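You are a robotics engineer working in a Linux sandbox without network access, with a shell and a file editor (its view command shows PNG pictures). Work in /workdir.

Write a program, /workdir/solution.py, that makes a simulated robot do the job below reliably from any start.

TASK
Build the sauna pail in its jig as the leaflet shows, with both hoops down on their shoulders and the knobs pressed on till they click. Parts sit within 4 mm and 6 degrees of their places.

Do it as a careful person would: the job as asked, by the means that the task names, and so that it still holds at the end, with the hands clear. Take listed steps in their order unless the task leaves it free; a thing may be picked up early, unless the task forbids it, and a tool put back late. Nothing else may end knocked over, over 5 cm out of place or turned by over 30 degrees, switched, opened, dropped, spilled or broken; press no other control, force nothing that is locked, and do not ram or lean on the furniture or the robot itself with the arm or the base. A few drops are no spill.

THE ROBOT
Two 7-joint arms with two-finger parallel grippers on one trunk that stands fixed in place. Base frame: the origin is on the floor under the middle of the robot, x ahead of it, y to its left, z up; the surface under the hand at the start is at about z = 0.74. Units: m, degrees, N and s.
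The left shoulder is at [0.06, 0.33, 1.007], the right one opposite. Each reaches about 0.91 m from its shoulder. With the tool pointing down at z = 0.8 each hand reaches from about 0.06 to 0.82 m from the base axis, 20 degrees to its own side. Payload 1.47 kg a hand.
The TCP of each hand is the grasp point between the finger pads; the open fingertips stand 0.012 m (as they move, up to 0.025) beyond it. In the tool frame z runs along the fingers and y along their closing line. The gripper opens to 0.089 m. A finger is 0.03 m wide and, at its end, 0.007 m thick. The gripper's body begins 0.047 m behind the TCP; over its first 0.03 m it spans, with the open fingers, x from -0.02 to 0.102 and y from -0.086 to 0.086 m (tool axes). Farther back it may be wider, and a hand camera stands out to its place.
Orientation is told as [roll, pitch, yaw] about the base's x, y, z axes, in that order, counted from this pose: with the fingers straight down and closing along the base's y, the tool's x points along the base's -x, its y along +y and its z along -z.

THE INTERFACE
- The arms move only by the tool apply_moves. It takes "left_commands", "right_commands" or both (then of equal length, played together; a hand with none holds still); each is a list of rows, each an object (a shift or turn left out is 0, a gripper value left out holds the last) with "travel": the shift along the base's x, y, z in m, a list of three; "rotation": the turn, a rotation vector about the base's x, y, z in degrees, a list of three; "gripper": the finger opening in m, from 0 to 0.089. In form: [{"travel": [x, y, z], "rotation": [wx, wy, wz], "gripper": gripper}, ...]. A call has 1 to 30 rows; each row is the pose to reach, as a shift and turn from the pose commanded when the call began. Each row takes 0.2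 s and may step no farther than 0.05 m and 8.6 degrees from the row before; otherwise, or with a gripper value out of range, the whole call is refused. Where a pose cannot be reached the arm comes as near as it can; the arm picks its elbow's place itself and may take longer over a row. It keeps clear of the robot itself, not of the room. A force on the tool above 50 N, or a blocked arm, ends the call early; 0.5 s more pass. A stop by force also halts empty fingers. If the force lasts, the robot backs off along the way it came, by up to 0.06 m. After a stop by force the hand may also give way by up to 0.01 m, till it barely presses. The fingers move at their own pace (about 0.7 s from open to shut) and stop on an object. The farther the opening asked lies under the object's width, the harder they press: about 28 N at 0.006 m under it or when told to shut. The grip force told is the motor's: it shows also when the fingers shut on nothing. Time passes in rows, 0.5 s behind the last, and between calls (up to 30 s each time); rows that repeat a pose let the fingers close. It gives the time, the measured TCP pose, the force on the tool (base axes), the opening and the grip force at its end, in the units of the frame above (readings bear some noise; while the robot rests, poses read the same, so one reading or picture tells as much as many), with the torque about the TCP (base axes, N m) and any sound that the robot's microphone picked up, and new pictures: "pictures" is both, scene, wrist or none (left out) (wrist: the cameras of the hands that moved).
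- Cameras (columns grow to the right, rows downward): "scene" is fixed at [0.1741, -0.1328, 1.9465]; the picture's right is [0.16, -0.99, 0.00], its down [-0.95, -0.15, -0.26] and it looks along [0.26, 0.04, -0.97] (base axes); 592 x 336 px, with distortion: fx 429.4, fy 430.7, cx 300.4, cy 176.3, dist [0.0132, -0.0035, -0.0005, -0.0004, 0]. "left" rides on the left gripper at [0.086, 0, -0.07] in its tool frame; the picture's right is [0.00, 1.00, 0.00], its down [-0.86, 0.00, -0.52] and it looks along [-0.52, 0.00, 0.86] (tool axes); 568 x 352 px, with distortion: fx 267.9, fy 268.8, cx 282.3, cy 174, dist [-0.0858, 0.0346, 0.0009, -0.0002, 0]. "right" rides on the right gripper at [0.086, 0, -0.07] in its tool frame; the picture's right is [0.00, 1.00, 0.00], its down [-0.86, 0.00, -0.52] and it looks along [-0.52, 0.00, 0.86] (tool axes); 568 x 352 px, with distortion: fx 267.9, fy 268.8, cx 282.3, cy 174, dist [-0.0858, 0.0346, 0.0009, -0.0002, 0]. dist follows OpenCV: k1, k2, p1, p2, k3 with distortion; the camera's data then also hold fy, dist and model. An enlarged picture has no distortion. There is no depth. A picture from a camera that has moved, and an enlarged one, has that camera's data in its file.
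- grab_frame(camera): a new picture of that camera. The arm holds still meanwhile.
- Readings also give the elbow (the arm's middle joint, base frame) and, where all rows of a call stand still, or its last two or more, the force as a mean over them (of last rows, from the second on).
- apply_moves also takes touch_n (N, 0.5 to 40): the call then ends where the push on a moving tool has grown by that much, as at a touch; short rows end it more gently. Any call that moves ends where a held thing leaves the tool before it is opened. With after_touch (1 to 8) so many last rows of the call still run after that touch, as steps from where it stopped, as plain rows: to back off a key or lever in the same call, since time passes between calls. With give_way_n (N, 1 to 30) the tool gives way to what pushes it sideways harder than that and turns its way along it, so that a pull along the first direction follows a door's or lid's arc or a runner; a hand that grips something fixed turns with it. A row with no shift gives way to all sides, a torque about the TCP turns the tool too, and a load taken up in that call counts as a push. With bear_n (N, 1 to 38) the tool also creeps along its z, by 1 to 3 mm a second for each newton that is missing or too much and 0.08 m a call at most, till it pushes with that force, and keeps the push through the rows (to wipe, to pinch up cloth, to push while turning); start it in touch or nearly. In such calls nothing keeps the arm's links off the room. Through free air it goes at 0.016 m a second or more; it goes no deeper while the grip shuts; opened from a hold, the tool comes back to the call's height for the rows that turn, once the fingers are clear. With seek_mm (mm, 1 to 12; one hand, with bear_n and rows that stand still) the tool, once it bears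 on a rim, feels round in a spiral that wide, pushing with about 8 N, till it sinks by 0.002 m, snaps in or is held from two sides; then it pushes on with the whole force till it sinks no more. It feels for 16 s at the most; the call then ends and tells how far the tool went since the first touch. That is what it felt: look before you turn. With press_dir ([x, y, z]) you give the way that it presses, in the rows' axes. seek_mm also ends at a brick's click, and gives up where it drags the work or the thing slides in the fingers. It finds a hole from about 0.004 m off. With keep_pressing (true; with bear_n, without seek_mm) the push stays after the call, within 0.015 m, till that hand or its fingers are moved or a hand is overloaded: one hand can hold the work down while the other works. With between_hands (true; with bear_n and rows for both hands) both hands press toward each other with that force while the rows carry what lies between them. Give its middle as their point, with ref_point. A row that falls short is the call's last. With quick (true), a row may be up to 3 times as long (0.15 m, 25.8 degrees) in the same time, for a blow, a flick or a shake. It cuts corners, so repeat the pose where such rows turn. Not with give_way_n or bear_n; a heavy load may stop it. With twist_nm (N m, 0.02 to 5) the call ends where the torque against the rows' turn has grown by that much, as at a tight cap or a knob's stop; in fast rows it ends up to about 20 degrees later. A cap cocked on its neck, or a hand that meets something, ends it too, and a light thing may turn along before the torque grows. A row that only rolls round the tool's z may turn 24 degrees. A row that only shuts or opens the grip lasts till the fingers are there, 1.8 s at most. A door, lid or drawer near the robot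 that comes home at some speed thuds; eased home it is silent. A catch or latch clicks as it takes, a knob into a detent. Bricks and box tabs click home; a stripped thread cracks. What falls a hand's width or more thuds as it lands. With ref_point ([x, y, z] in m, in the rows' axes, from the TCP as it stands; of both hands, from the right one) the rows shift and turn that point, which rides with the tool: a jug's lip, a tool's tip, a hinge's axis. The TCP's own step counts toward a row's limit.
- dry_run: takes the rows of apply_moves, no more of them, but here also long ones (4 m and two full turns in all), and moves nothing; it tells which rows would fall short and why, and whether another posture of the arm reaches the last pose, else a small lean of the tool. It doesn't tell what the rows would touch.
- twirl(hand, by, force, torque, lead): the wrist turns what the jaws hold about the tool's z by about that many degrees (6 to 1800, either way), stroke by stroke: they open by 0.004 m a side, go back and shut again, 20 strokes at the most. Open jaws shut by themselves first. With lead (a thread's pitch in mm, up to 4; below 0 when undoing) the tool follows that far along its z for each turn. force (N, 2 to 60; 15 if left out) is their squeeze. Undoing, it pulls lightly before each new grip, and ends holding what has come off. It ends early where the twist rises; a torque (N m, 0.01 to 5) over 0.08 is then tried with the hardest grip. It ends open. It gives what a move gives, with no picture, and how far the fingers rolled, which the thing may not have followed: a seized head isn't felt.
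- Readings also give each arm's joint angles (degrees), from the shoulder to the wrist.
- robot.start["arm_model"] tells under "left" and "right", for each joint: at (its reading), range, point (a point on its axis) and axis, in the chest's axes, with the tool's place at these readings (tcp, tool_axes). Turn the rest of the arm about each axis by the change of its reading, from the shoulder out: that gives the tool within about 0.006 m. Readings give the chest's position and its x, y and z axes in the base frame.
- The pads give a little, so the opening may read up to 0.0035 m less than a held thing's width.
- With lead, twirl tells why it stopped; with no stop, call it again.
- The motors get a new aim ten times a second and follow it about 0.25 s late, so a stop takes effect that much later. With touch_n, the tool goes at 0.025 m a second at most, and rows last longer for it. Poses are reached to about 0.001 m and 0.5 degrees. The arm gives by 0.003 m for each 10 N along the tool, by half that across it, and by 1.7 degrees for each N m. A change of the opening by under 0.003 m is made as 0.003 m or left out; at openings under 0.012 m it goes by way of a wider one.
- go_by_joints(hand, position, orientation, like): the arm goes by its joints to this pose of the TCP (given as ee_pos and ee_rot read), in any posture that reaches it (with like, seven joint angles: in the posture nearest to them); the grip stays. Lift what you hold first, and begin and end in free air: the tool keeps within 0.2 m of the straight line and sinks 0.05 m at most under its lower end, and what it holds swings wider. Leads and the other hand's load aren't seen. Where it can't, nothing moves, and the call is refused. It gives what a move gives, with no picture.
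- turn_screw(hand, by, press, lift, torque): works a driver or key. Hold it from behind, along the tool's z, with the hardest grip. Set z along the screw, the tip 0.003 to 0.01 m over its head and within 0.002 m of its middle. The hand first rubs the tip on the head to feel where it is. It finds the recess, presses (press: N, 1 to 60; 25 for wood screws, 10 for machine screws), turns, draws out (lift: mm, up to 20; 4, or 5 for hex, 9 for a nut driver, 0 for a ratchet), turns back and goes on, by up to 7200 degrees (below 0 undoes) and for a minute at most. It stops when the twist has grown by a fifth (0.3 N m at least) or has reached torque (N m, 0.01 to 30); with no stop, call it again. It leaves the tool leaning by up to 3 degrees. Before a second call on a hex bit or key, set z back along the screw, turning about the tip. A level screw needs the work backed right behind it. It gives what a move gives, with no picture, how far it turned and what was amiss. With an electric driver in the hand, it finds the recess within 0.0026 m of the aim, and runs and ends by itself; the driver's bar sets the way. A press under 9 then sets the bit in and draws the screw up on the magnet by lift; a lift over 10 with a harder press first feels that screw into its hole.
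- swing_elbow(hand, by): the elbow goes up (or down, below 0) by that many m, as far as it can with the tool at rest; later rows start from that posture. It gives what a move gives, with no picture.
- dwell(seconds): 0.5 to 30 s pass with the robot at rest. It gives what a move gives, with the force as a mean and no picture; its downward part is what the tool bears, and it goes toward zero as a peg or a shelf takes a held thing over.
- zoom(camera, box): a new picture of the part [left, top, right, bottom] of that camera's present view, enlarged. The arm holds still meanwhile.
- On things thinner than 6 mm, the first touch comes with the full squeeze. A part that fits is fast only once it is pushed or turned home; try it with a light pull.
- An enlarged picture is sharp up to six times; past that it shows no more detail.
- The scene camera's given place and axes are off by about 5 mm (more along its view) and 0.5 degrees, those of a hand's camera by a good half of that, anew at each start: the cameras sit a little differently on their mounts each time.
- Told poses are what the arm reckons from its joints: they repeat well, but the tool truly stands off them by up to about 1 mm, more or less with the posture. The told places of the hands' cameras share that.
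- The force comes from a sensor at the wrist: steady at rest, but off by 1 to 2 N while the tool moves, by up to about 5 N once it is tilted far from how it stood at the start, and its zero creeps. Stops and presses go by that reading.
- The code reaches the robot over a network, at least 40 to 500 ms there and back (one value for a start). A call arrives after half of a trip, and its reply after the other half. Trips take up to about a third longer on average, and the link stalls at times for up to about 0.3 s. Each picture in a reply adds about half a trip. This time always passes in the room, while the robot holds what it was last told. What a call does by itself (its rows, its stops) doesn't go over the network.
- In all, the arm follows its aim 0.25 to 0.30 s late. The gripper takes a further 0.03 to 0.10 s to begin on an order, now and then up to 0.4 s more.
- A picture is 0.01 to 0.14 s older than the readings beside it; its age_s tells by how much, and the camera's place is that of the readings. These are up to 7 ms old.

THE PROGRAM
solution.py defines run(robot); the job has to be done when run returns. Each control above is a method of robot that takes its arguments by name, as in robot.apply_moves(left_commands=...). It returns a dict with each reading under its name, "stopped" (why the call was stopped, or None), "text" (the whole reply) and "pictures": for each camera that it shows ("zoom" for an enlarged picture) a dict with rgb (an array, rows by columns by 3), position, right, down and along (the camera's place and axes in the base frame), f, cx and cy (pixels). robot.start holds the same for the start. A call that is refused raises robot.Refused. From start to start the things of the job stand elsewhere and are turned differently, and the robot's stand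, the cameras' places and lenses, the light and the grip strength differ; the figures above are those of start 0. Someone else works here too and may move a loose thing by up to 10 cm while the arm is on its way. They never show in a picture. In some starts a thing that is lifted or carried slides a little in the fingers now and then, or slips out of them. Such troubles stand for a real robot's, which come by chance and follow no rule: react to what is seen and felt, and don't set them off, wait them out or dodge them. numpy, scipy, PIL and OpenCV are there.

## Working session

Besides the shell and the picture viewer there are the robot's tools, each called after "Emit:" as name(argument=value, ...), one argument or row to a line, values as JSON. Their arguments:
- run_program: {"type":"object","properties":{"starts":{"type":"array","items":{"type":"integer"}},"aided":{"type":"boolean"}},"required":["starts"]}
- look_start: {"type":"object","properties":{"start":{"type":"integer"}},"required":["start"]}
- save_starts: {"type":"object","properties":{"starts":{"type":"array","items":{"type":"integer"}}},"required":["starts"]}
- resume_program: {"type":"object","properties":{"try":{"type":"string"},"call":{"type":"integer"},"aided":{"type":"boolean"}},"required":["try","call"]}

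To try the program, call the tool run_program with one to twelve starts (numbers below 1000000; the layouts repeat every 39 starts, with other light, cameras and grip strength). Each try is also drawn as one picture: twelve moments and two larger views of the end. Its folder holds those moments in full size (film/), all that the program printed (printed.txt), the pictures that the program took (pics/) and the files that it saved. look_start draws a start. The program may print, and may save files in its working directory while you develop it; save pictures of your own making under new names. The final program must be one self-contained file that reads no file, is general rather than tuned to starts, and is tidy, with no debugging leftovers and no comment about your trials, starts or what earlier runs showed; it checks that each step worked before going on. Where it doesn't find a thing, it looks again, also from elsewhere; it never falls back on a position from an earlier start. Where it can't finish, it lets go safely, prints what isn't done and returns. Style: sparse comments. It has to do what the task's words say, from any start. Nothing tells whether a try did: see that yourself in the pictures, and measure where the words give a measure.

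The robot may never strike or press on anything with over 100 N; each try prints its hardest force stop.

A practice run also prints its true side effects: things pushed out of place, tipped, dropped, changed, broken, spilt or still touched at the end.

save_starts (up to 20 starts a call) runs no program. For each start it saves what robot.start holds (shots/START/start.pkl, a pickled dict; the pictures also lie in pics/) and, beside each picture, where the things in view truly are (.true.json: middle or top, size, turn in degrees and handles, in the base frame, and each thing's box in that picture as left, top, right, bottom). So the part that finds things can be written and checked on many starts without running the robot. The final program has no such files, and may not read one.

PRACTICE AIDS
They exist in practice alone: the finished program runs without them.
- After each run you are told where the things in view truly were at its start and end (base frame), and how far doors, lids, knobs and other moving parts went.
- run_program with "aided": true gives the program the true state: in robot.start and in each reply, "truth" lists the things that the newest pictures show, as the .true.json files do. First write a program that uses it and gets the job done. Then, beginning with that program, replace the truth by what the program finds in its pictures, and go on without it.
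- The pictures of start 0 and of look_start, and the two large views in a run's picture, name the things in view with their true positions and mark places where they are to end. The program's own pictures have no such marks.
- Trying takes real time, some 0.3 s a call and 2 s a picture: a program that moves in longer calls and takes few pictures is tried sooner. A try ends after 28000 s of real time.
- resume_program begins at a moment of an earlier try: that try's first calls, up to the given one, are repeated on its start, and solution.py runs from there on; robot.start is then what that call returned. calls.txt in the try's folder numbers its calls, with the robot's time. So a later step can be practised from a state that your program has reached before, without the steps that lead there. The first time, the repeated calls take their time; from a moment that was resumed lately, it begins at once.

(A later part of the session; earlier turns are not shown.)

```bash
cd /workdir && ls && wc -l src/*.py && cat mk.sh && cat src/j_job.py
```

```text
both.sh
both7.sh
c1.py
c10.py
c11.py
c2.py
c3.py
c4.py
c5.py
c6.py
c7.py
c8.py
c9.py
cal.pkl
col.pkl
dev.py
devlib.py
e1.py
e2.py
ed.py
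exp.py
feat.pkl
feat2.pkl
geo.py
jigs.pkl
mk.sh
mont.py
off3.pkl
off3b.pkl
ov.py
par.sh
pics
pl.py
rect.py
runs
sh.py
shots
solution.py
src
st.py
start0
t1.py
t10.py
t11.py
t12.py
t13.py
t14.py
t15.py
t16.py
t17.py
t18.py
t19.py
t2.py
t20.py
t3.py
t4.py
t5.py
t6.py
t7.py
t8.py
t9.py
train.py
tx.py
v
x1.py
x2.py
x3.py
x4.py
x5.py
x6.py
x7.py
   167 src/a_base.py
    99 src/b_solid.py
    80 src/c_parts.py
    51 src/c_tints.py
   259 src/d_view.py
   507 src/e_scene.py
   134 src/f_rig.py
   399 src/g_plan.py
   139 src/h_look.py
   251 src/i_hand.py
   359 src/j_job.py
  2445 total
cd /workdir; cat src/*.py dev.py $1 > solution.py; python -c "import solution"


# ---------------------------------------------------------------- building the pail

SLOTS = (0, 7, 13, 8, 12, 9, 11, 10, 1, 6, 2, 5, 3, 4)
HOLE = (APOTHEM + PEG_X) * MM
PEG_HEIGHT = (TALL_HEIGHT - NECK_TOP) * MM
HOVER, OVER_BASE = 0.145, 0.025      # heights of a stave's foot above the groove's floor
SEARCH = np.r_[[[0, 0, 0]], circle(1.5, 0, 6), circle(3, 0, 10)] * MM


class Builder(Handler):

    def places(self):
        """Each part's kind and pose in the finished pail, in the leaflet's order."""
        def over(height, x=0.0):
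            return self.scene.jig @ pose(R=rz(90)) @ pose([x, 0, (GROOVE_FLOOR + height) * MM])
        return [('short' if k % 7 else 'tall', self.scene.slot(k)) for k in SLOTS] + \
               [(kind, over(SHOULDER[kind])) for kind in HOOPS] + [('bar', over(NECK_TOP))] + \
               [('knob', over(NECK_TOP + BAR_HEIGHT, x)) for x in (HOLE, -HOLE)]

    def built_at(self, kind, T):
        return next((t for t in self.scene.built if t.kind == kind and gap(t.T, T)[0] < 0.015), None)

    def done(self, kind, T):
        thing = self.built_at(kind, T)
        return bool(thing and thing.seated)

    def staves(self):
        return [thing for thing in self.scene.built if thing.kind in STAVES]

    def confirm(self, thing, visit):
        """Counts a part that was just let go as built, and checks that it stands where it should."""
        scene = self.scene
        scene.built.append(thing)
        self.rig.rest()
        view = self.rig.picture(visit.hand)
        seen = Thing(thing.kind, thing.T)
        view.stage(scene.things[:scene.things.index(thing)] + scene.loose + [seen])
        quality = refine([seen], [view], (1, 1, 1, 1.5, 2, 1), (3, 2, 1), thing.T)
        print('  placed', round(quality, 2), ((inv(thing.T) @ seen.T)[:3, 3] / MM).round(1), rotvec((inv(thing.T) @ seen.T)[:3, :3]).round(1))  # DEV
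        self.note('placed', view)  # DEV
        self.leave(visit)
        if quality < 0.12 or not fits(seen, thing.T, 4):
            raise Mishap(f'a {NAMES[thing.kind]} does not seem to be in its place')

    def examine(self):
        """Looks at the pail from three sides and measures each part in it."""
        rig, scene = self.rig, self.scene
        self.mark('examine')  # DEV
        centre, views = scene.jig[:3, 3], []
        hand = min(HANDS, key=lambda hand: hand in self.parked)
        self.rise(hand)
        rig.grip(hand, 0.089)
        for angle in (180, 60, -60, 120, -120):
            if len(views) < 3 and self.look(hand, centre + rz(angle * SIDE[hand]) @ [0.2, 0, 0.39], centre + 0.11 * UP):
                views.append(rig.picture(hand, centre + np.r_[circle(101, 25), circle(75, 190)] * MM))
        if len(views) < 2:
            raise Mishap('the pail could not be looked at')
        count = len(scene.built)
        scene.measure_built(views)
        for view in views:  # DEV
            self.note('examine', view)  # DEV
        print('examined', [(t.kind[0], round(t.quality, 2), round(t.cover, 2), (put(inv(T) @ t.T, t.solid.middle * [1, 1, 2]) / MM - t.solid.middle * [1, 1, 2] / MM).round(1).tolist()) for k, T in self.places() for t in [self.built_at(k, T)] if t])  # DEV
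        if len(scene.built) < count:
            raise Mishap('a part of the pail is not in its place')

    def visit_to(self, thing, spot, grasps, cost=lambda visit: 0):
        """The best visit of an empty hand to a part of the pail."""
        planner = Planner(self.rig.arm, self.scene)
        visits = [visit for hand in HANDS for found in planner.visits(hand, thing, spot, grasps).values() for visit in found]
        for visit in sorted(visits, key=lambda v: v.cost + v.grasp.cost + cost(v) + 0.5 * (v.hand in self.parked)):
            planner.passable(visit, thing)
            if visit.empty:
                return visit
        raise Mishap(f'a {NAMES[thing.kind]} in the pail is out of reach')

    def backdrop(self, visit, T):
        """A pose near T in which the camera sees the held stave's foot against bare felt."""
        scene, solid = self.scene, self.held.solid
        obstacles = Obstacles(scene, scene.things)

        def room(poses):
            return min(obstacles.room(solid, poses), obstacles.room(gripper(visit.grasp.width), map(self.tool_for, poses)))

        def clutter(part):
            eye = put(self.tool_for(part), MOUNT[:3, 3])
            foot = grid((-0.004, 0.022), (0.006, 0.031), 0.0, 0.006).reshape(-1, 3) * [1, np.sign(put(inv(part), eye)[1]), 1]
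            rays = put(part, foot) - eye
            ground = eye + rays * (scene.table - eye[2]) / rays[:, 2:]
            hidden = [thing.solid.hides(put(inv(thing.T), eye), put(inv(thing.T), ground)) for thing in scene.things]
            lean = gap(self.tool_for(part) @ self.held.T, part)[1]
            return np.any(hidden + [scene.inset(ground) < 0], 0).mean() + 2 * gap(part, T)[0] + lean / 100

        parts = [T @ pose([x, y, 0]) for x in (0.025, 0.035, 0.045, 0.06, 0.08, 0.11, 0.14) for y in (0, 0.02, -0.02, 0.045, -0.045)]
        return next((part for part in sorted(parts, key=clutter) if room(polyline([T, part], 0.008, 9)) >= room([T]) - 0.01), T)

    def sink(self, hand, goal, x, z):
        """Lowers the held stave from this offset toward the groove's floor; tells how far above that it ends."""
        self.rig.arrive(hand, self.tool_for(goal @ pose([x, 0, z])), step=0.002)
        above = self.lower(hand, goal @ pose([x, 0, -0.004])) - 0.004
        if 0.0015 < above < 0.014:
            above = self.lower(hand, goal @ pose([x, 0, -0.006]), touch=12) - 0.006
        return above

    def fit_stave(self, kind, place):
        """The stave comes down clear of its neighbours and moves in between them just over the base.

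        If it misses the groove, it feels for the jig's rim and slides off that, against the base.
        """
        rig = self.rig
        sides = [side for side in (1, -1) for thing in self.staves()
                 if 0.02 < side * put(inv(place), thing.T[:3, 3])[1] < 0.04 and gap(place, thing.T)[0] < 0.04]
        visit = self.fetch(kind, [place])
        hand, aside = visit.hand, np.array([0.008 * bool(sides), -0.0015 * sum(sides), 0])
        self.enter(visit, visit.loaded)
        outside = self.backdrop(visit, place @ pose(aside + HOVER * UP))
        rig.go(hand, self.tool_for(shifted(outside, 0.09 * UP)))
        for wide in aside, 1.5 * aside, 2 * aside:
            rig.go(hand, self.tool_for(outside), step=0.015)
            goal = self.sight(self.inspect(hand, put(place, circle(45, 20) * MM)), self.scene.fixtures[:2], place)
            rig.arrive(hand, self.tool_for(goal @ pose(wide + HOVER * UP)), step=0.015)
            if self.lower(hand, goal @ pose(wide + OVER_BASE * UP), step=0.005) < 0.003:
                rig.move(hand, self.tool_for(goal @ pose(OVER_BASE * UP)), step=0.002, touch_n=2.5)
                above = self.sink(hand, goal, 0, OVER_BASE) if put(inv(goal), self.part_pose(hand)[:3, 3])[0] < 0.003 else 1
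                if 0.005 < above < OVER_BASE:
                    above = self.sink(hand, goal, 0.003, OVER_BASE)
                if 0.005 < above < OVER_BASE:
                    above = self.sink(hand, goal, -0.002, above + 0.0012)
                if above < 0.005:
                    return self.confirm(self.release(visit, place), visit)
                rig.go(hand, self.tool_for(goal @ pose(wide + OVER_BASE * UP)), step=0.004)
            rig.go(hand, self.tool_for(goal @ pose(wide + HOVER * UP)), step=0.01)
        raise Mishap('a stave would not go in')

    def leaning(self, limit):
        """The staves whose tops stand out by more than this, after those that lean well in."""
        def out(stave):
            return put(inv(self.scene.slot_of(stave)) @ stave.T, min(2 * stave.solid.middle[2], NECK_TOP * MM) * UP)[0]
        return sorted((stave for stave in self.staves() if not -0.004 < out(stave) < limit), key=out)

    def stand_up(self, stave):
        """The fingers go round a leaning stave's top, draw it to where it belongs and shut on it there."""
        print('straighten', stave.kind)  # DEV
        T, top = self.scene.slot_of(stave), min(2 * stave.solid.middle[2], NECK_TOP * MM) * UP
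        obstacles = Obstacles(self.scene, [thing for thing in self.scene.things if thing is not stave])

        def cost(visit):
            way = polyline([visit.tool, T @ visit.grasp.T, T @ visit.grasp.T @ STAND_OFF], 0.01, 9)
            return 10 * (1 - obstacles.room(gripper(visit.grasp.opening), way)) ** 2

        spot = shifted(T, 0.95 * (put(stave.T, top) - put(T, top)))
        visit = self.visit_to(stave, spot, [grasp for grasp in GRASPS[stave.kind] if grasp.final], cost)
        visit.opening = visit.grasp.opening
        self.approach(visit)
        self.close_on(visit, visit.tool, T @ pose(R=ry(-0.3)) @ visit.grasp.T)
        self.withdraw(visit.hand, visit.opening)
        self.leave(visit)
        stave.T = T

    def straighten(self):
        """Stands up the staves that lean so far that a hoop would catch on them."""
        for _ in range(3):
            self.examine()
            leaning = self.leaning(0.0016)
            for stave in leaning:
                self.stand_up(stave)
            if not leaning:
                return

    def set_hoop(self, kind, place):
        """The fingers don't fit between hoop and staves, so the hoop is let go at their top and slides down."""
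        rig, scene = self.rig, self.scene
        self.straighten()
        visit = self.fetch(kind, [scene.jig @ pose([0, 0, 0.131])])
        hand, height = visit.hand, 0.095
        self.carry(visit, height)
        for y in np.array([0, 0, 2, -2, 3.5, -3.5]) * MM:
            goal = self.sight(self.inspect(hand), self.staves(), visit.spot)
            rig.arrive(hand, self.tool_for(shifted(goal, [0, y, height])))
            self.lower(hand, shifted(goal, [0, y, 0]), step=0.004)
            self.inspect(hand)
            if tilt(self.part_pose(hand)) < 3 and self.part_pose(hand)[2, 3] < goal[2, 3] + 0.003:
                rig.arrive(hand, self.tool_for(goal))
                self.mark('drop')  # DEV
                scene.built.append(self.release(visit, place))
                self.leave(visit)
                return scene.built[-1]
            rig.go(hand, shifted(rig.tool(hand), (goal[2, 3] + height - self.part_pose(hand)[2, 3]) * UP), step=0.01)
        raise Mishap(f'the {NAMES[kind]} would not go over the staves')

    def fit_hoop(self, kind, place):
        hoop = next((thing for thing in self.scene.built if thing.kind == kind), None) or self.set_hoop(kind, place)
        for off in (0, 0, 100, -100, 0):
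            self.examine()
            hoop.seated = fits(hoop, place)
            if hoop.seated:
                return
            self.press_hoop(hoop, place, off)
        raise Mishap(f'the {NAMES[kind]} would not go down')

    def press_hoop(self, hoop, place, off):
        """Pushes a hoop down with the shut fingers, this many degrees round from its highest point."""
        rig = self.rig
        toward = heading(-hoop.T[:, 2]) + off
        visit = self.visit_to(hoop, hoop.T, PRESSES[hoop.kind], lambda v: abs(wrap(heading(v.spot[:, 0]) - toward)) / 8)
        print('press', hoop.kind, round(toward), round(heading(visit.spot[:, 0])))  # DEV
        self.approach(visit)
        rig.grip(visit.hand, 0)
        rig.go(visit.hand, visit.tool @ pose(-0.01 * UP), step=0.01)
        seated = pose(place[:3, 3], rz(heading(visit.spot[:, 0]))) @ visit.grasp.T
        rig.move(visit.hand, visit.tool, shifted(seated, -0.005 * UP), step=0.002, touch_n=15)
        print('  pressed to', (rig.tool(visit.hand)[:3, 3] - seated[:3, 3]).round(4) / MM)  # DEV
        rig.go(visit.hand, *visit.empty[0][1:])
        hoop.T = place

    def find_pegs(self, visit, height):
        """The tops of both pegs, seen past the held bar from either side of it; the one under the camera first."""
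        rig, hand, views = self.rig, visit.hand, []
        talls = sorted((t for t in self.staves() if t.kind == 'tall'), key=lambda t: -t.middle @ rig.tool(hand)[:3, 0])
        for y in (0.058, -0.058):
            rig.move(hand, self.tool_for(visit.spot @ pose([0, y, height])))
            views.append(self.inspect(hand, put(visit.spot, box(-80, 80, -14, 14, -25, 25)).reshape(-1, 3) * MM))
        pegs = []
        for tall in talls:
            necks = [Thing('neck', tall.T @ pose(R=rx(a) @ ry(b))) for a, b in ((0, 0), (1, 0), (-1, 0), (0, 1), (0, -1))]
            for neck in necks:
                for view in views:
                    view.stage([t for t in self.scene.things if t is not tall] + [neck, Thing('bar', view.tool @ self.held.T)])
                neck.quality = refine([neck], views, (0, 0, 0.5, 1.5, 1.5, 1), (2.5, 1.5, 1, 0.6), tall.T, most=200)
            neck = max(necks, key=lambda neck: neck.quality)
            pegs.append(put(neck.T, np.array([PEG_X, 0, TALL_HEIGHT]) * MM))
            print('  peg', round(neck.quality, 2), (put(inv(visit.spot), pegs[-1]) / MM).round(1))  # DEV
        return pegs

    def fit_bar(self, kind, place):
        """One hole goes on its peg first, and draws that peg along while the other hole is brought over the other."""
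        rig = self.rig
        visit = self.fetch(kind, [place])
        hand, height = visit.hand, 0.045
        self.carry(visit, height)
        first, second = self.find_pegs(visit, height)
        way = np.sign((first - second) @ visit.spot[:3, 0])

        def across(a, b):
            x = unit(a - b) * way
            y = unit(np.cross(UP, x))
            return pose(a - way * HOLE * x, np.array([x, y, np.cross(x, y)]).T)

        rig.go(hand, self.tool_for(across(first + 0.015 * UP, second + 0.015 * UP)))
        self.inspect(hand)
        for offset in SEARCH:
            rig.arrive(hand, self.tool_for(across(first + offset + 0.003 * UP, second + 0.012 * UP)), step=0.004)
            if self.lower(hand, across(first + offset - 0.005 * UP, second + 0.004 * UP), touch=2.5, step=0.001) < 0.002:
                break
        else:
            raise Mishap('the handle bar would not go on the first peg')
        for offset in SEARCH:
            drawn = second + offset + 2 * HOLE * unit(first - second - offset)
            rig.arrive(hand, self.tool_for(across(drawn - 0.006 * UP, second + offset + 0.003 * UP)), step=0.002)
            if self.lower(hand, across(drawn - 0.012 * UP, second + offset - 0.005 * UP), touch=3, step=0.001) < 0.002:
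                break
        else:
            raise Mishap('the handle bar would not go on the second peg')
        self.lower(hand, shifted(visit.spot, -0.004 * UP), touch=8)
        self.confirm(self.release(visit, visit.spot), visit)

    def set_knob(self, place):
        """Leaves a knob loose on its peg."""
        rig = self.rig
        visit = self.fetch('knob', [place])
        hand, height = visit.hand, 0.035
        self.carry(visit, height)
        holders = [t for t in self.scene.built if t.kind == 'bar' or t.kind == 'tall' and gap(t.T, place)[0] < 0.2]
        for attempt, offset in enumerate(SEARCH):
            if attempt % 7 == 0:
                rig.go(hand, self.tool_for(shifted(visit.spot, height * UP)), step=0.005)
                goal = self.sight(self.inspect(hand, put(place, circle(30, -10) * MM)), holders, visit.spot)
            rig.arrive(hand, self.tool_for(shifted(goal, offset + 0.014 * UP)), step=0.005)
            if self.lower(hand, shifted(goal, offset - 0.002 * UP), touch=3, step=0.001) < 0.008:
                self.confirm(self.release(visit, goal), visit)
                return self.scene.built[-1]
        raise Mishap('a knob would not go on its peg')

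    def fit_knob(self, kind, place):
        """The knob would slide in the grip, so the shut fingers press on its top."""
        rig, clicks = self.rig, self.rig.clicks
        knob = self.built_at(kind, place) or self.set_knob(place)
        if rig.clicks == clicks:
            self.mark('press')  # DEV
            visit = self.visit_to(knob, levelled(knob.T), PRESSES[kind])
            view = self.approach(visit)[-1].stage(self.scene.things)
            tool = self.sight(view, [t for t in self.scene.built if t.kind == 'bar' or t is knob], visit.spot) @ visit.grasp.T
            rig.grip(visit.hand, 0)
            rig.arrive(visit.hand, tool, step=0.01)
            rig.press(visit.hand, shifted(tool, -0.014 * UP), 39)
            rig.move(visit.hand, *visit.empty[0][1:])
        knob.seated = rig.clicks > clicks
        if not knob.seated:
            raise Mishap('a knob did not click')

    def take_stock(self, attempt):
        scene = self.scene
        self.mark('stock')  # DEV
        if not scene.fixtures:
            self.park('left')
            self.find_jig()
        self.survey((0, 20, -20)[attempt % 3])
        if scene.missing():
            print('missing', scene.missing())  # DEV
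            self.survey((-25, -20, 0)[attempt % 3], more=True)
        for kind, place in self.places():
            for thing in [t for t in scene.loose if t.kind == kind]:
                if scene.encircles(thing) if kind in HOOPS else fits(thing, place):
                    scene.loose.remove(thing)
                    scene.built.append(thing)
        print('stock', len(scene.built), 'built; missing', scene.missing(), [(t.kind, t.middle.round(3).tolist(), round(tilt(t.T)), round(t.quality, 2), round(t.cover, 2)) for t in scene.loose if tilt(t.T) > 1])  # DEV

    def undone(self):
        """The places that have no part yet, or one that is off."""
        if not self.scene.fixtures:
            return [(kind, None) for kind in self.scene.missing()]
        return [(kind, T) for kind, T in self.places() if not self.done(kind, T) or not fits(self.built_at(kind, T), T, 4)]

    def build(self):
        steps = {'short': self.fit_stave, 'tall': self.fit_stave, 'wide': self.fit_hoop, 'narrow': self.fit_hoop,
                 'bar': self.fit_bar, 'knob': self.fit_knob}
        best, stuck = 0, 0
        for attempt in range(25):
            try:
                self.let_go()
                self.take_stock(attempt)
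                if self.leaning(0.004):
                    self.straighten()
                for kind, place in self.places():
                    if not self.done(kind, place):
                        steps[kind](kind, place)
                return self.examine()
            except Mishap as mishap:
                print(f'Looking again: {mishap}.')
            best, stuck = max(best, len(self.scene.built)), 0 if len(self.scene.built) > best else stuck + 1
            if stuck > 4:
                return

    def finish(self):
        self.let_go()
        for hand in HANDS:
            with contextlib.suppress(Mishap):
                self.park(hand)
        undone = [NAMES[kind] for kind, _ in self.undone()]
        print('Not in place: ' + ', '.join(undone) + '.' if undone else 'The pail is built.')


def run(robot):
    builder = Builder(robot)
    try:
        builder.build()
    finally:
        builder.finish()
```

```bash
cd /workdir && cat src/i_hand.py
```

```text
# ---------------------------------------------------------------- handling parts

class Handler(Looker):
    """Picks parts up, measures how they sit in the fingers, and puts them down."""

    def enter(self, visit, lane):
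        """Goes to the upper end of a lane; one that can't be got to is shunned from then on."""
        try:
            self.travel(visit.hand, lane[0][-1], lane[1])
        except Mishap:
            if not self.held or self.holding():
                self.scene.blocked.append(visit.tool)
            raise

    def holding(self):
        return self.held and self.origin.grasp.holds(self.rig.opening(self.origin.hand))

    def approach(self, visit):
        """Brings the open hand to just short of a visit's pose, with a look on the way and one there."""
        _, back, top, _ = visit.empty[0]
        self.enter(visit, visit.empty)
        views = [self.glance(visit.hand)]
        self.rig.go(visit.hand, top, back, grip=max(visit.grasp.opening + 0.02, 0.035))
        return views + [self.glance(visit.hand)]

    def leave(self, visit):
        self.rig.go(visit.hand, *visit.empty[0][2:])

    def close_on(self, visit, *way):
        """Moves the fingers in round a part and shuts them."""
        rig, hand, tool = self.rig, visit.hand, way[-1]
        rig.arrive(hand, rig.arm[hand].eased(way[0] @ STAND_OFF), grip=visit.opening)
        rig.move(hand, *way, step=0.005, touch_n=5)
        if gap(rig.tool(hand), tool)[0] < 0.004:
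            rig.arrive(hand, tool)
            rig.grip(hand, 0)
        print('  grip', rig.opening(hand), rig.force(hand), np.round(gap(rig.tool(hand), tool), 4))  # DEV
        if not visit.grasp.holds(rig.opening(hand)):
            self.scene.blocked.append(tool)
            self.withdraw(hand, visit.opening)
            raise Mishap('the fingers missed a part')

    def withdraw(self, hand, opening):
        self.rig.grip(hand, max(opening, 0.013))
        self.rig.move(hand, self.rig.arm[hand].eased(self.rig.tool(hand) @ STAND_OFF), step=0.01)

    def aim(self, thing, visit):
        """Goes up to a loose part and gives the tool pose on it, or None if a close look shows that the plan won't fit."""
        views, planned = self.approach(visit), thing.T
        self.scene.recheck(thing, views)
        tool = thing.T @ inv(planned) @ visit.tool
        print('  pick', round(thing.quality, 2), round(thing.cover, 2), np.round(gap(tool, visit.tool), 4))  # DEV
        self.note('pick', views[-1].stage(self.scene.things))  # DEV
        distance, angle = gap(tool, visit.tool)
        if thing.quality > 0.15 and thing.cover > 0.2 and distance < 0.005 and angle < 8:
            return tool
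        self.leave(visit)
        if thing.quality < 0.2 or thing.cover < 0.2:
            raise Mishap(f'a {NAMES[thing.kind]} is not where it seemed to be')

    def pick(self, thing, visit):
        """Takes the part as planned, and tells whether it did."""
        rig, scene, hand, tool = self.rig, self.scene, visit.hand, self.aim(thing, visit)
        if tool is None:
            return False
        self.close_on(visit, shifted(tool, max(0, scene.table - lowest(tool, gripper(visit.grasp.width))) * UP))
        scene.loose.remove(thing)
        self.held, self.origin = Thing(thing.kind, inv(visit.grasp.T)), visit
        rig.go(hand, rig.arm[hand].eased(shifted(tool, 0.03 * UP)), step=0.006)
        rig.go(hand, *visit.loaded[0][2:])
        self.fault(hand)  # DEV
        return True

    def tool_for(self, T):
        """The tool pose that puts the held part at T, leaning where that is too high to reach."""
        return self.rig.arm[self.origin.hand].eased(T @ inv(self.held.T), T[:3, 3])

    def part_pose(self, hand):
        return self.rig.tool(hand) @ self.held.T

    def carry(self, visit, height):
        """Brings the held part to this height over its spot."""
        top, over = visit.loaded[0][2], self.tool_for(shifted(visit.spot, height * UP))
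        self.enter(visit, visit.loaded)
        self.rig.go(visit.hand, *([top, over] if top[2, 3] > over[2, 3] + 0.01 else [over]))

    def inspect(self, hand, *points):
        """Measures how the part sits in the fingers, where it may have slid or turned; gives the view."""
        rig, held = self.rig, self.held
        rig.rest()
        view = rig.picture(hand, np.concatenate([put(self.part_pose(hand), held.solid.corners), *points]))
        pads = view.tool @ pose(0.016 * UP)
        down = pads[:3, :3] @ unit(-pads[2, :3] * [1, 0, 1])

        def fitted(swing, slide):
            part = Thing(held.kind, shifted(pads @ pose(R=ry(swing)) @ inv(pads) @ view.tool @ held.T, slide * down))
            view.stage(self.scene.things + [part])
            part.quality = refine([part], [view], (2, 0.5, 2, 1, 3, 1), (3, 2, 1, 0.6), pads, most=200)
            return part.quality - 0.003 * abs(swing) - 0.03 * bool(slide), part

        T0 = held.T  # DEV
        for _ in range(3):
            guesses = [fitted(swing, slide) for slide in (0, 0.005, 0.01) for swing in (0, 8, -8)]
            if max(worth for worth, _ in guesses) < 0.36:
                guesses += [fitted(swing, slide) for slide in (0, 0.007) for swing in (15, -15, 22, -22)]
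            part = max(guesses, key=lambda guess: guess[0])[1]
            if part.quality < 0.21:
                self.note('badly', view)  # DEV
                raise Mishap(f'the {NAMES[held.kind]} does not sit in the fingers as it should')
            swung, held.T = gap(view.tool @ held.T, part.T)[1], inv(view.tool) @ part.T
            if swung < 2.5:
                break
        view.stage(self.scene.things + [part])
        d = inv(pads) @ part.T @ inv(view.tool @ T0) @ pads  # DEV
        print('  held', round(part.quality, 2), [g[1] for g in guesses].index(part), (d[:3, 3] / MM).round(1), rotvec(d[:3, :3]).round(1))  # DEV
        self.note('held', view)  # DEV
        return view

    def sight(self, view, targets, goal):
        """The goal, moved by as much as the things round it seem shifted from here."""
        copies = [Thing(thing.kind, thing.T) for thing in targets]
        view.stage([thing for thing in view.staged if thing not in targets] + copies)
        quality = refine(copies, [view], (1.5, 1.5, 0, 0, 0, 0.1), (2, 1, 0.6), goal, most=max(60, 600 // len(copies)))
        print('  target', round(quality, 2), ((inv(goal) @ copies[0].T @ inv(targets[0].T) @ goal)[:3, 3] / MM).round(1))  # DEV
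        self.note('target', view)  # DEV
        return copies[0].T @ inv(targets[0].T) @ goal if quality > 0.15 else goal

    def lower(self, hand, T, touch=4, step=0.0015):
        """Moves the held part to T, or till it touches; tells how far above T it ends."""
        stopped = self.rig.move(hand, self.tool_for(T), step=step, touch_n=touch)
        if not self.holding():
            raise Mishap(f'the {NAMES[self.held.kind]} slipped out')
        print('  lower', bool(stopped), ((inv(T) @ self.part_pose(hand))[:3, 3] / MM).round(1))  # DEV
        return self.part_pose(hand)[2, 3] - T[2, 3]

    def release(self, visit, T):
        thing, self.held = Thing(self.held.kind, T), None
        self.withdraw(visit.hand, visit.grasp.width + 0.008)
        return thing

    def set_down(self, visit):
        """Leaves the held part on whatever is at the spot. A stave only stays up if it is set down plumb."""
        self.carry(visit, 0.035)
        if self.held.kind in STAVES and tilt(visit.spot) < 3:
            self.inspect(visit.hand)
            self.rig.arrive(visit.hand, self.tool_for(shifted(visit.spot, 0.032 * UP)))
        self.lower(visit.hand, shifted(visit.spot, -0.006 * UP), touch=2.5)
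        return self.release(visit, visit.rest)

    def let_go(self):
        """After a mishap: puts back what is still held, and takes the hands up."""
        rig = self.rig
        if self.holding():
            hand = self.origin.hand
            try:
                self.set_down(self.origin)
            except Mishap:
                if self.holding():
                    drop = lowest(self.part_pose(hand), self.held.solid) - self.scene.table + 0.005
                    rig.move(hand, shifted(rig.tool(hand), -drop * UP), step=0.005, touch_n=3)
                    self.release(self.origin, None)
        self.held = None
        for hand in HANDS:
            self.rise(hand)

    def move_on(self, things, goals, shun=None, dearest=np.inf):
        """Picks up one of these parts and gives the visit at a goal; None if it didn't get that far, False if it can't."""
        self.mark()  # DEV
        choice = Planner(self.rig.arm, self.scene, shun).choose(things, goals)
        if not choice or choice[0] > dearest:
            return False
        _, stops, thing, pick, place = choice
        print(thing.kind, 'stops', stops, pick.hand, thing.middle.round(3), 'tilt', round(tilt(thing.T)), 'tool', round(180 - tilt(pick.tool)), round(180 - tilt(place.tool)), 'w', round(pick.grasp.width / MM), round(pick.cost, 1), round(place.cost, 1), round(choice[0], 1), 'to', place.spot[:3, 3].round(3))  # DEV
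        if self.pick(thing, pick):
            if not stops:
                return place
            self.scene.loose.append(self.set_down(place))
            self.scene.loose[-1].quality = 0.4
            self.leave(place)

    def drag(self, things):
        """Slides one of these parts, under the fingertips, out of a tight spot; tells whether there was a way."""
        rig, planner = self.rig, Planner(self.rig.arm, self.scene)
        for thing in things:
            plan = planner.drag(thing)
            if plan:
                visit, tools = plan
                print('drag', thing.kind, visit.hand, (tools[-1] - tools[0])[:2, 3].round(3))  # DEV
                hand, tool = visit.hand, self.aim(thing, visit)
                if tool is not None:
                    rig.grip(hand, 0)
                    rig.move(hand, shifted(tool, 0.005 * UP), shifted(tool, -0.008 * UP), step=0.004, touch_n=3)
                    start = rig.tool(hand)
                    rig.move(hand, *[shifted(start, (T - tools[0])[:3, 3]) for T in tools[1:]],
                             step=0.004, bear_n=5, press_dir=[0, 0, -1])
                    thing.T = shifted(thing.T, (rig.tool(hand) - start)[:3, 3] * [1, 1, 0])
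                    rig.move(hand, rig.arm[hand].eased(shifted(rig.tool(hand), 0.06 * UP)), step=0.01)
                    rig.grip(hand, 0.06)
                    self.scene.follow(thing, [rig.picture(hand)])
                return True
        return False

    def make_room(self, things, goals):
        """Frees one of these parts, or moves a part that is in its way; tells whether something could be done."""
        if self.drag(things):
            return True
        for thing in things:
            others = Planner(self.rig.arm, self.scene).in_the_way(thing, goals)
            print('in the way of', thing.kind, [(t.kind, t.middle.round(2).tolist()) for t in others])  # DEV
            if others and (self.move_on(others, [], thing) is None or self.drag(others)):
                return True
        return False

    def rescue(self):
        """Sees to a fallen stave that the growing pail would shut in; tells whether it did."""
        scene = self.scene
        fallen = [thing for thing in scene.loose if thing.kind in STAVES and tilt(thing.T) > 20]
        ring = [Thing('short' if k % 7 else 'tall', scene.slot(k)) for k in range(14)]
        later = Planner(self.rig.arm, scene.variant(fallen + [t for t in scene.loose if t.kind not in STAVES], ring))
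        for thing in fallen:
            if thing.later_cost is None:
                choice = later.choose([thing], [])
                thing.later_cost = choice[3].cost if choice else np.inf
        awkward, lost = ([thing for thing in fallen if thing.later_cost >= cost] for cost in (2, np.inf))
        if awkward and self.move_on(awkward, [], dearest=20) is None:
            return True
        return bool(lost) and (self.move_on(lost, []) is None or self.make_room(lost, []))

    def fetch(self, kind, goals):
        """Gets a part of this kind into a hand that can fit it, and gives that hand's visit at a goal.

        What lies across the jig goes first.
        """
        scene = self.scene
        for _ in range(30):
            things, aims = [thing for thing in scene.loose if thing.kind == kind], goals
            across = [thing for thing in scene.loose if scene.from_jig(thing) < 0.092]
            if not things:
                raise Mishap(f'no {NAMES[kind]} is in sight')
            if across:
                things, aims = across, goals if len(across) == 1 and across[0] in things else []
            elif self.rescue():
                continue
            place = self.move_on(things, aims)
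            if place:
                return place
            if place is False and not self.make_room(things, aims):
                break
        raise Mishap(f'no way was found to bring a {NAMES[kind]} to the jig')
```

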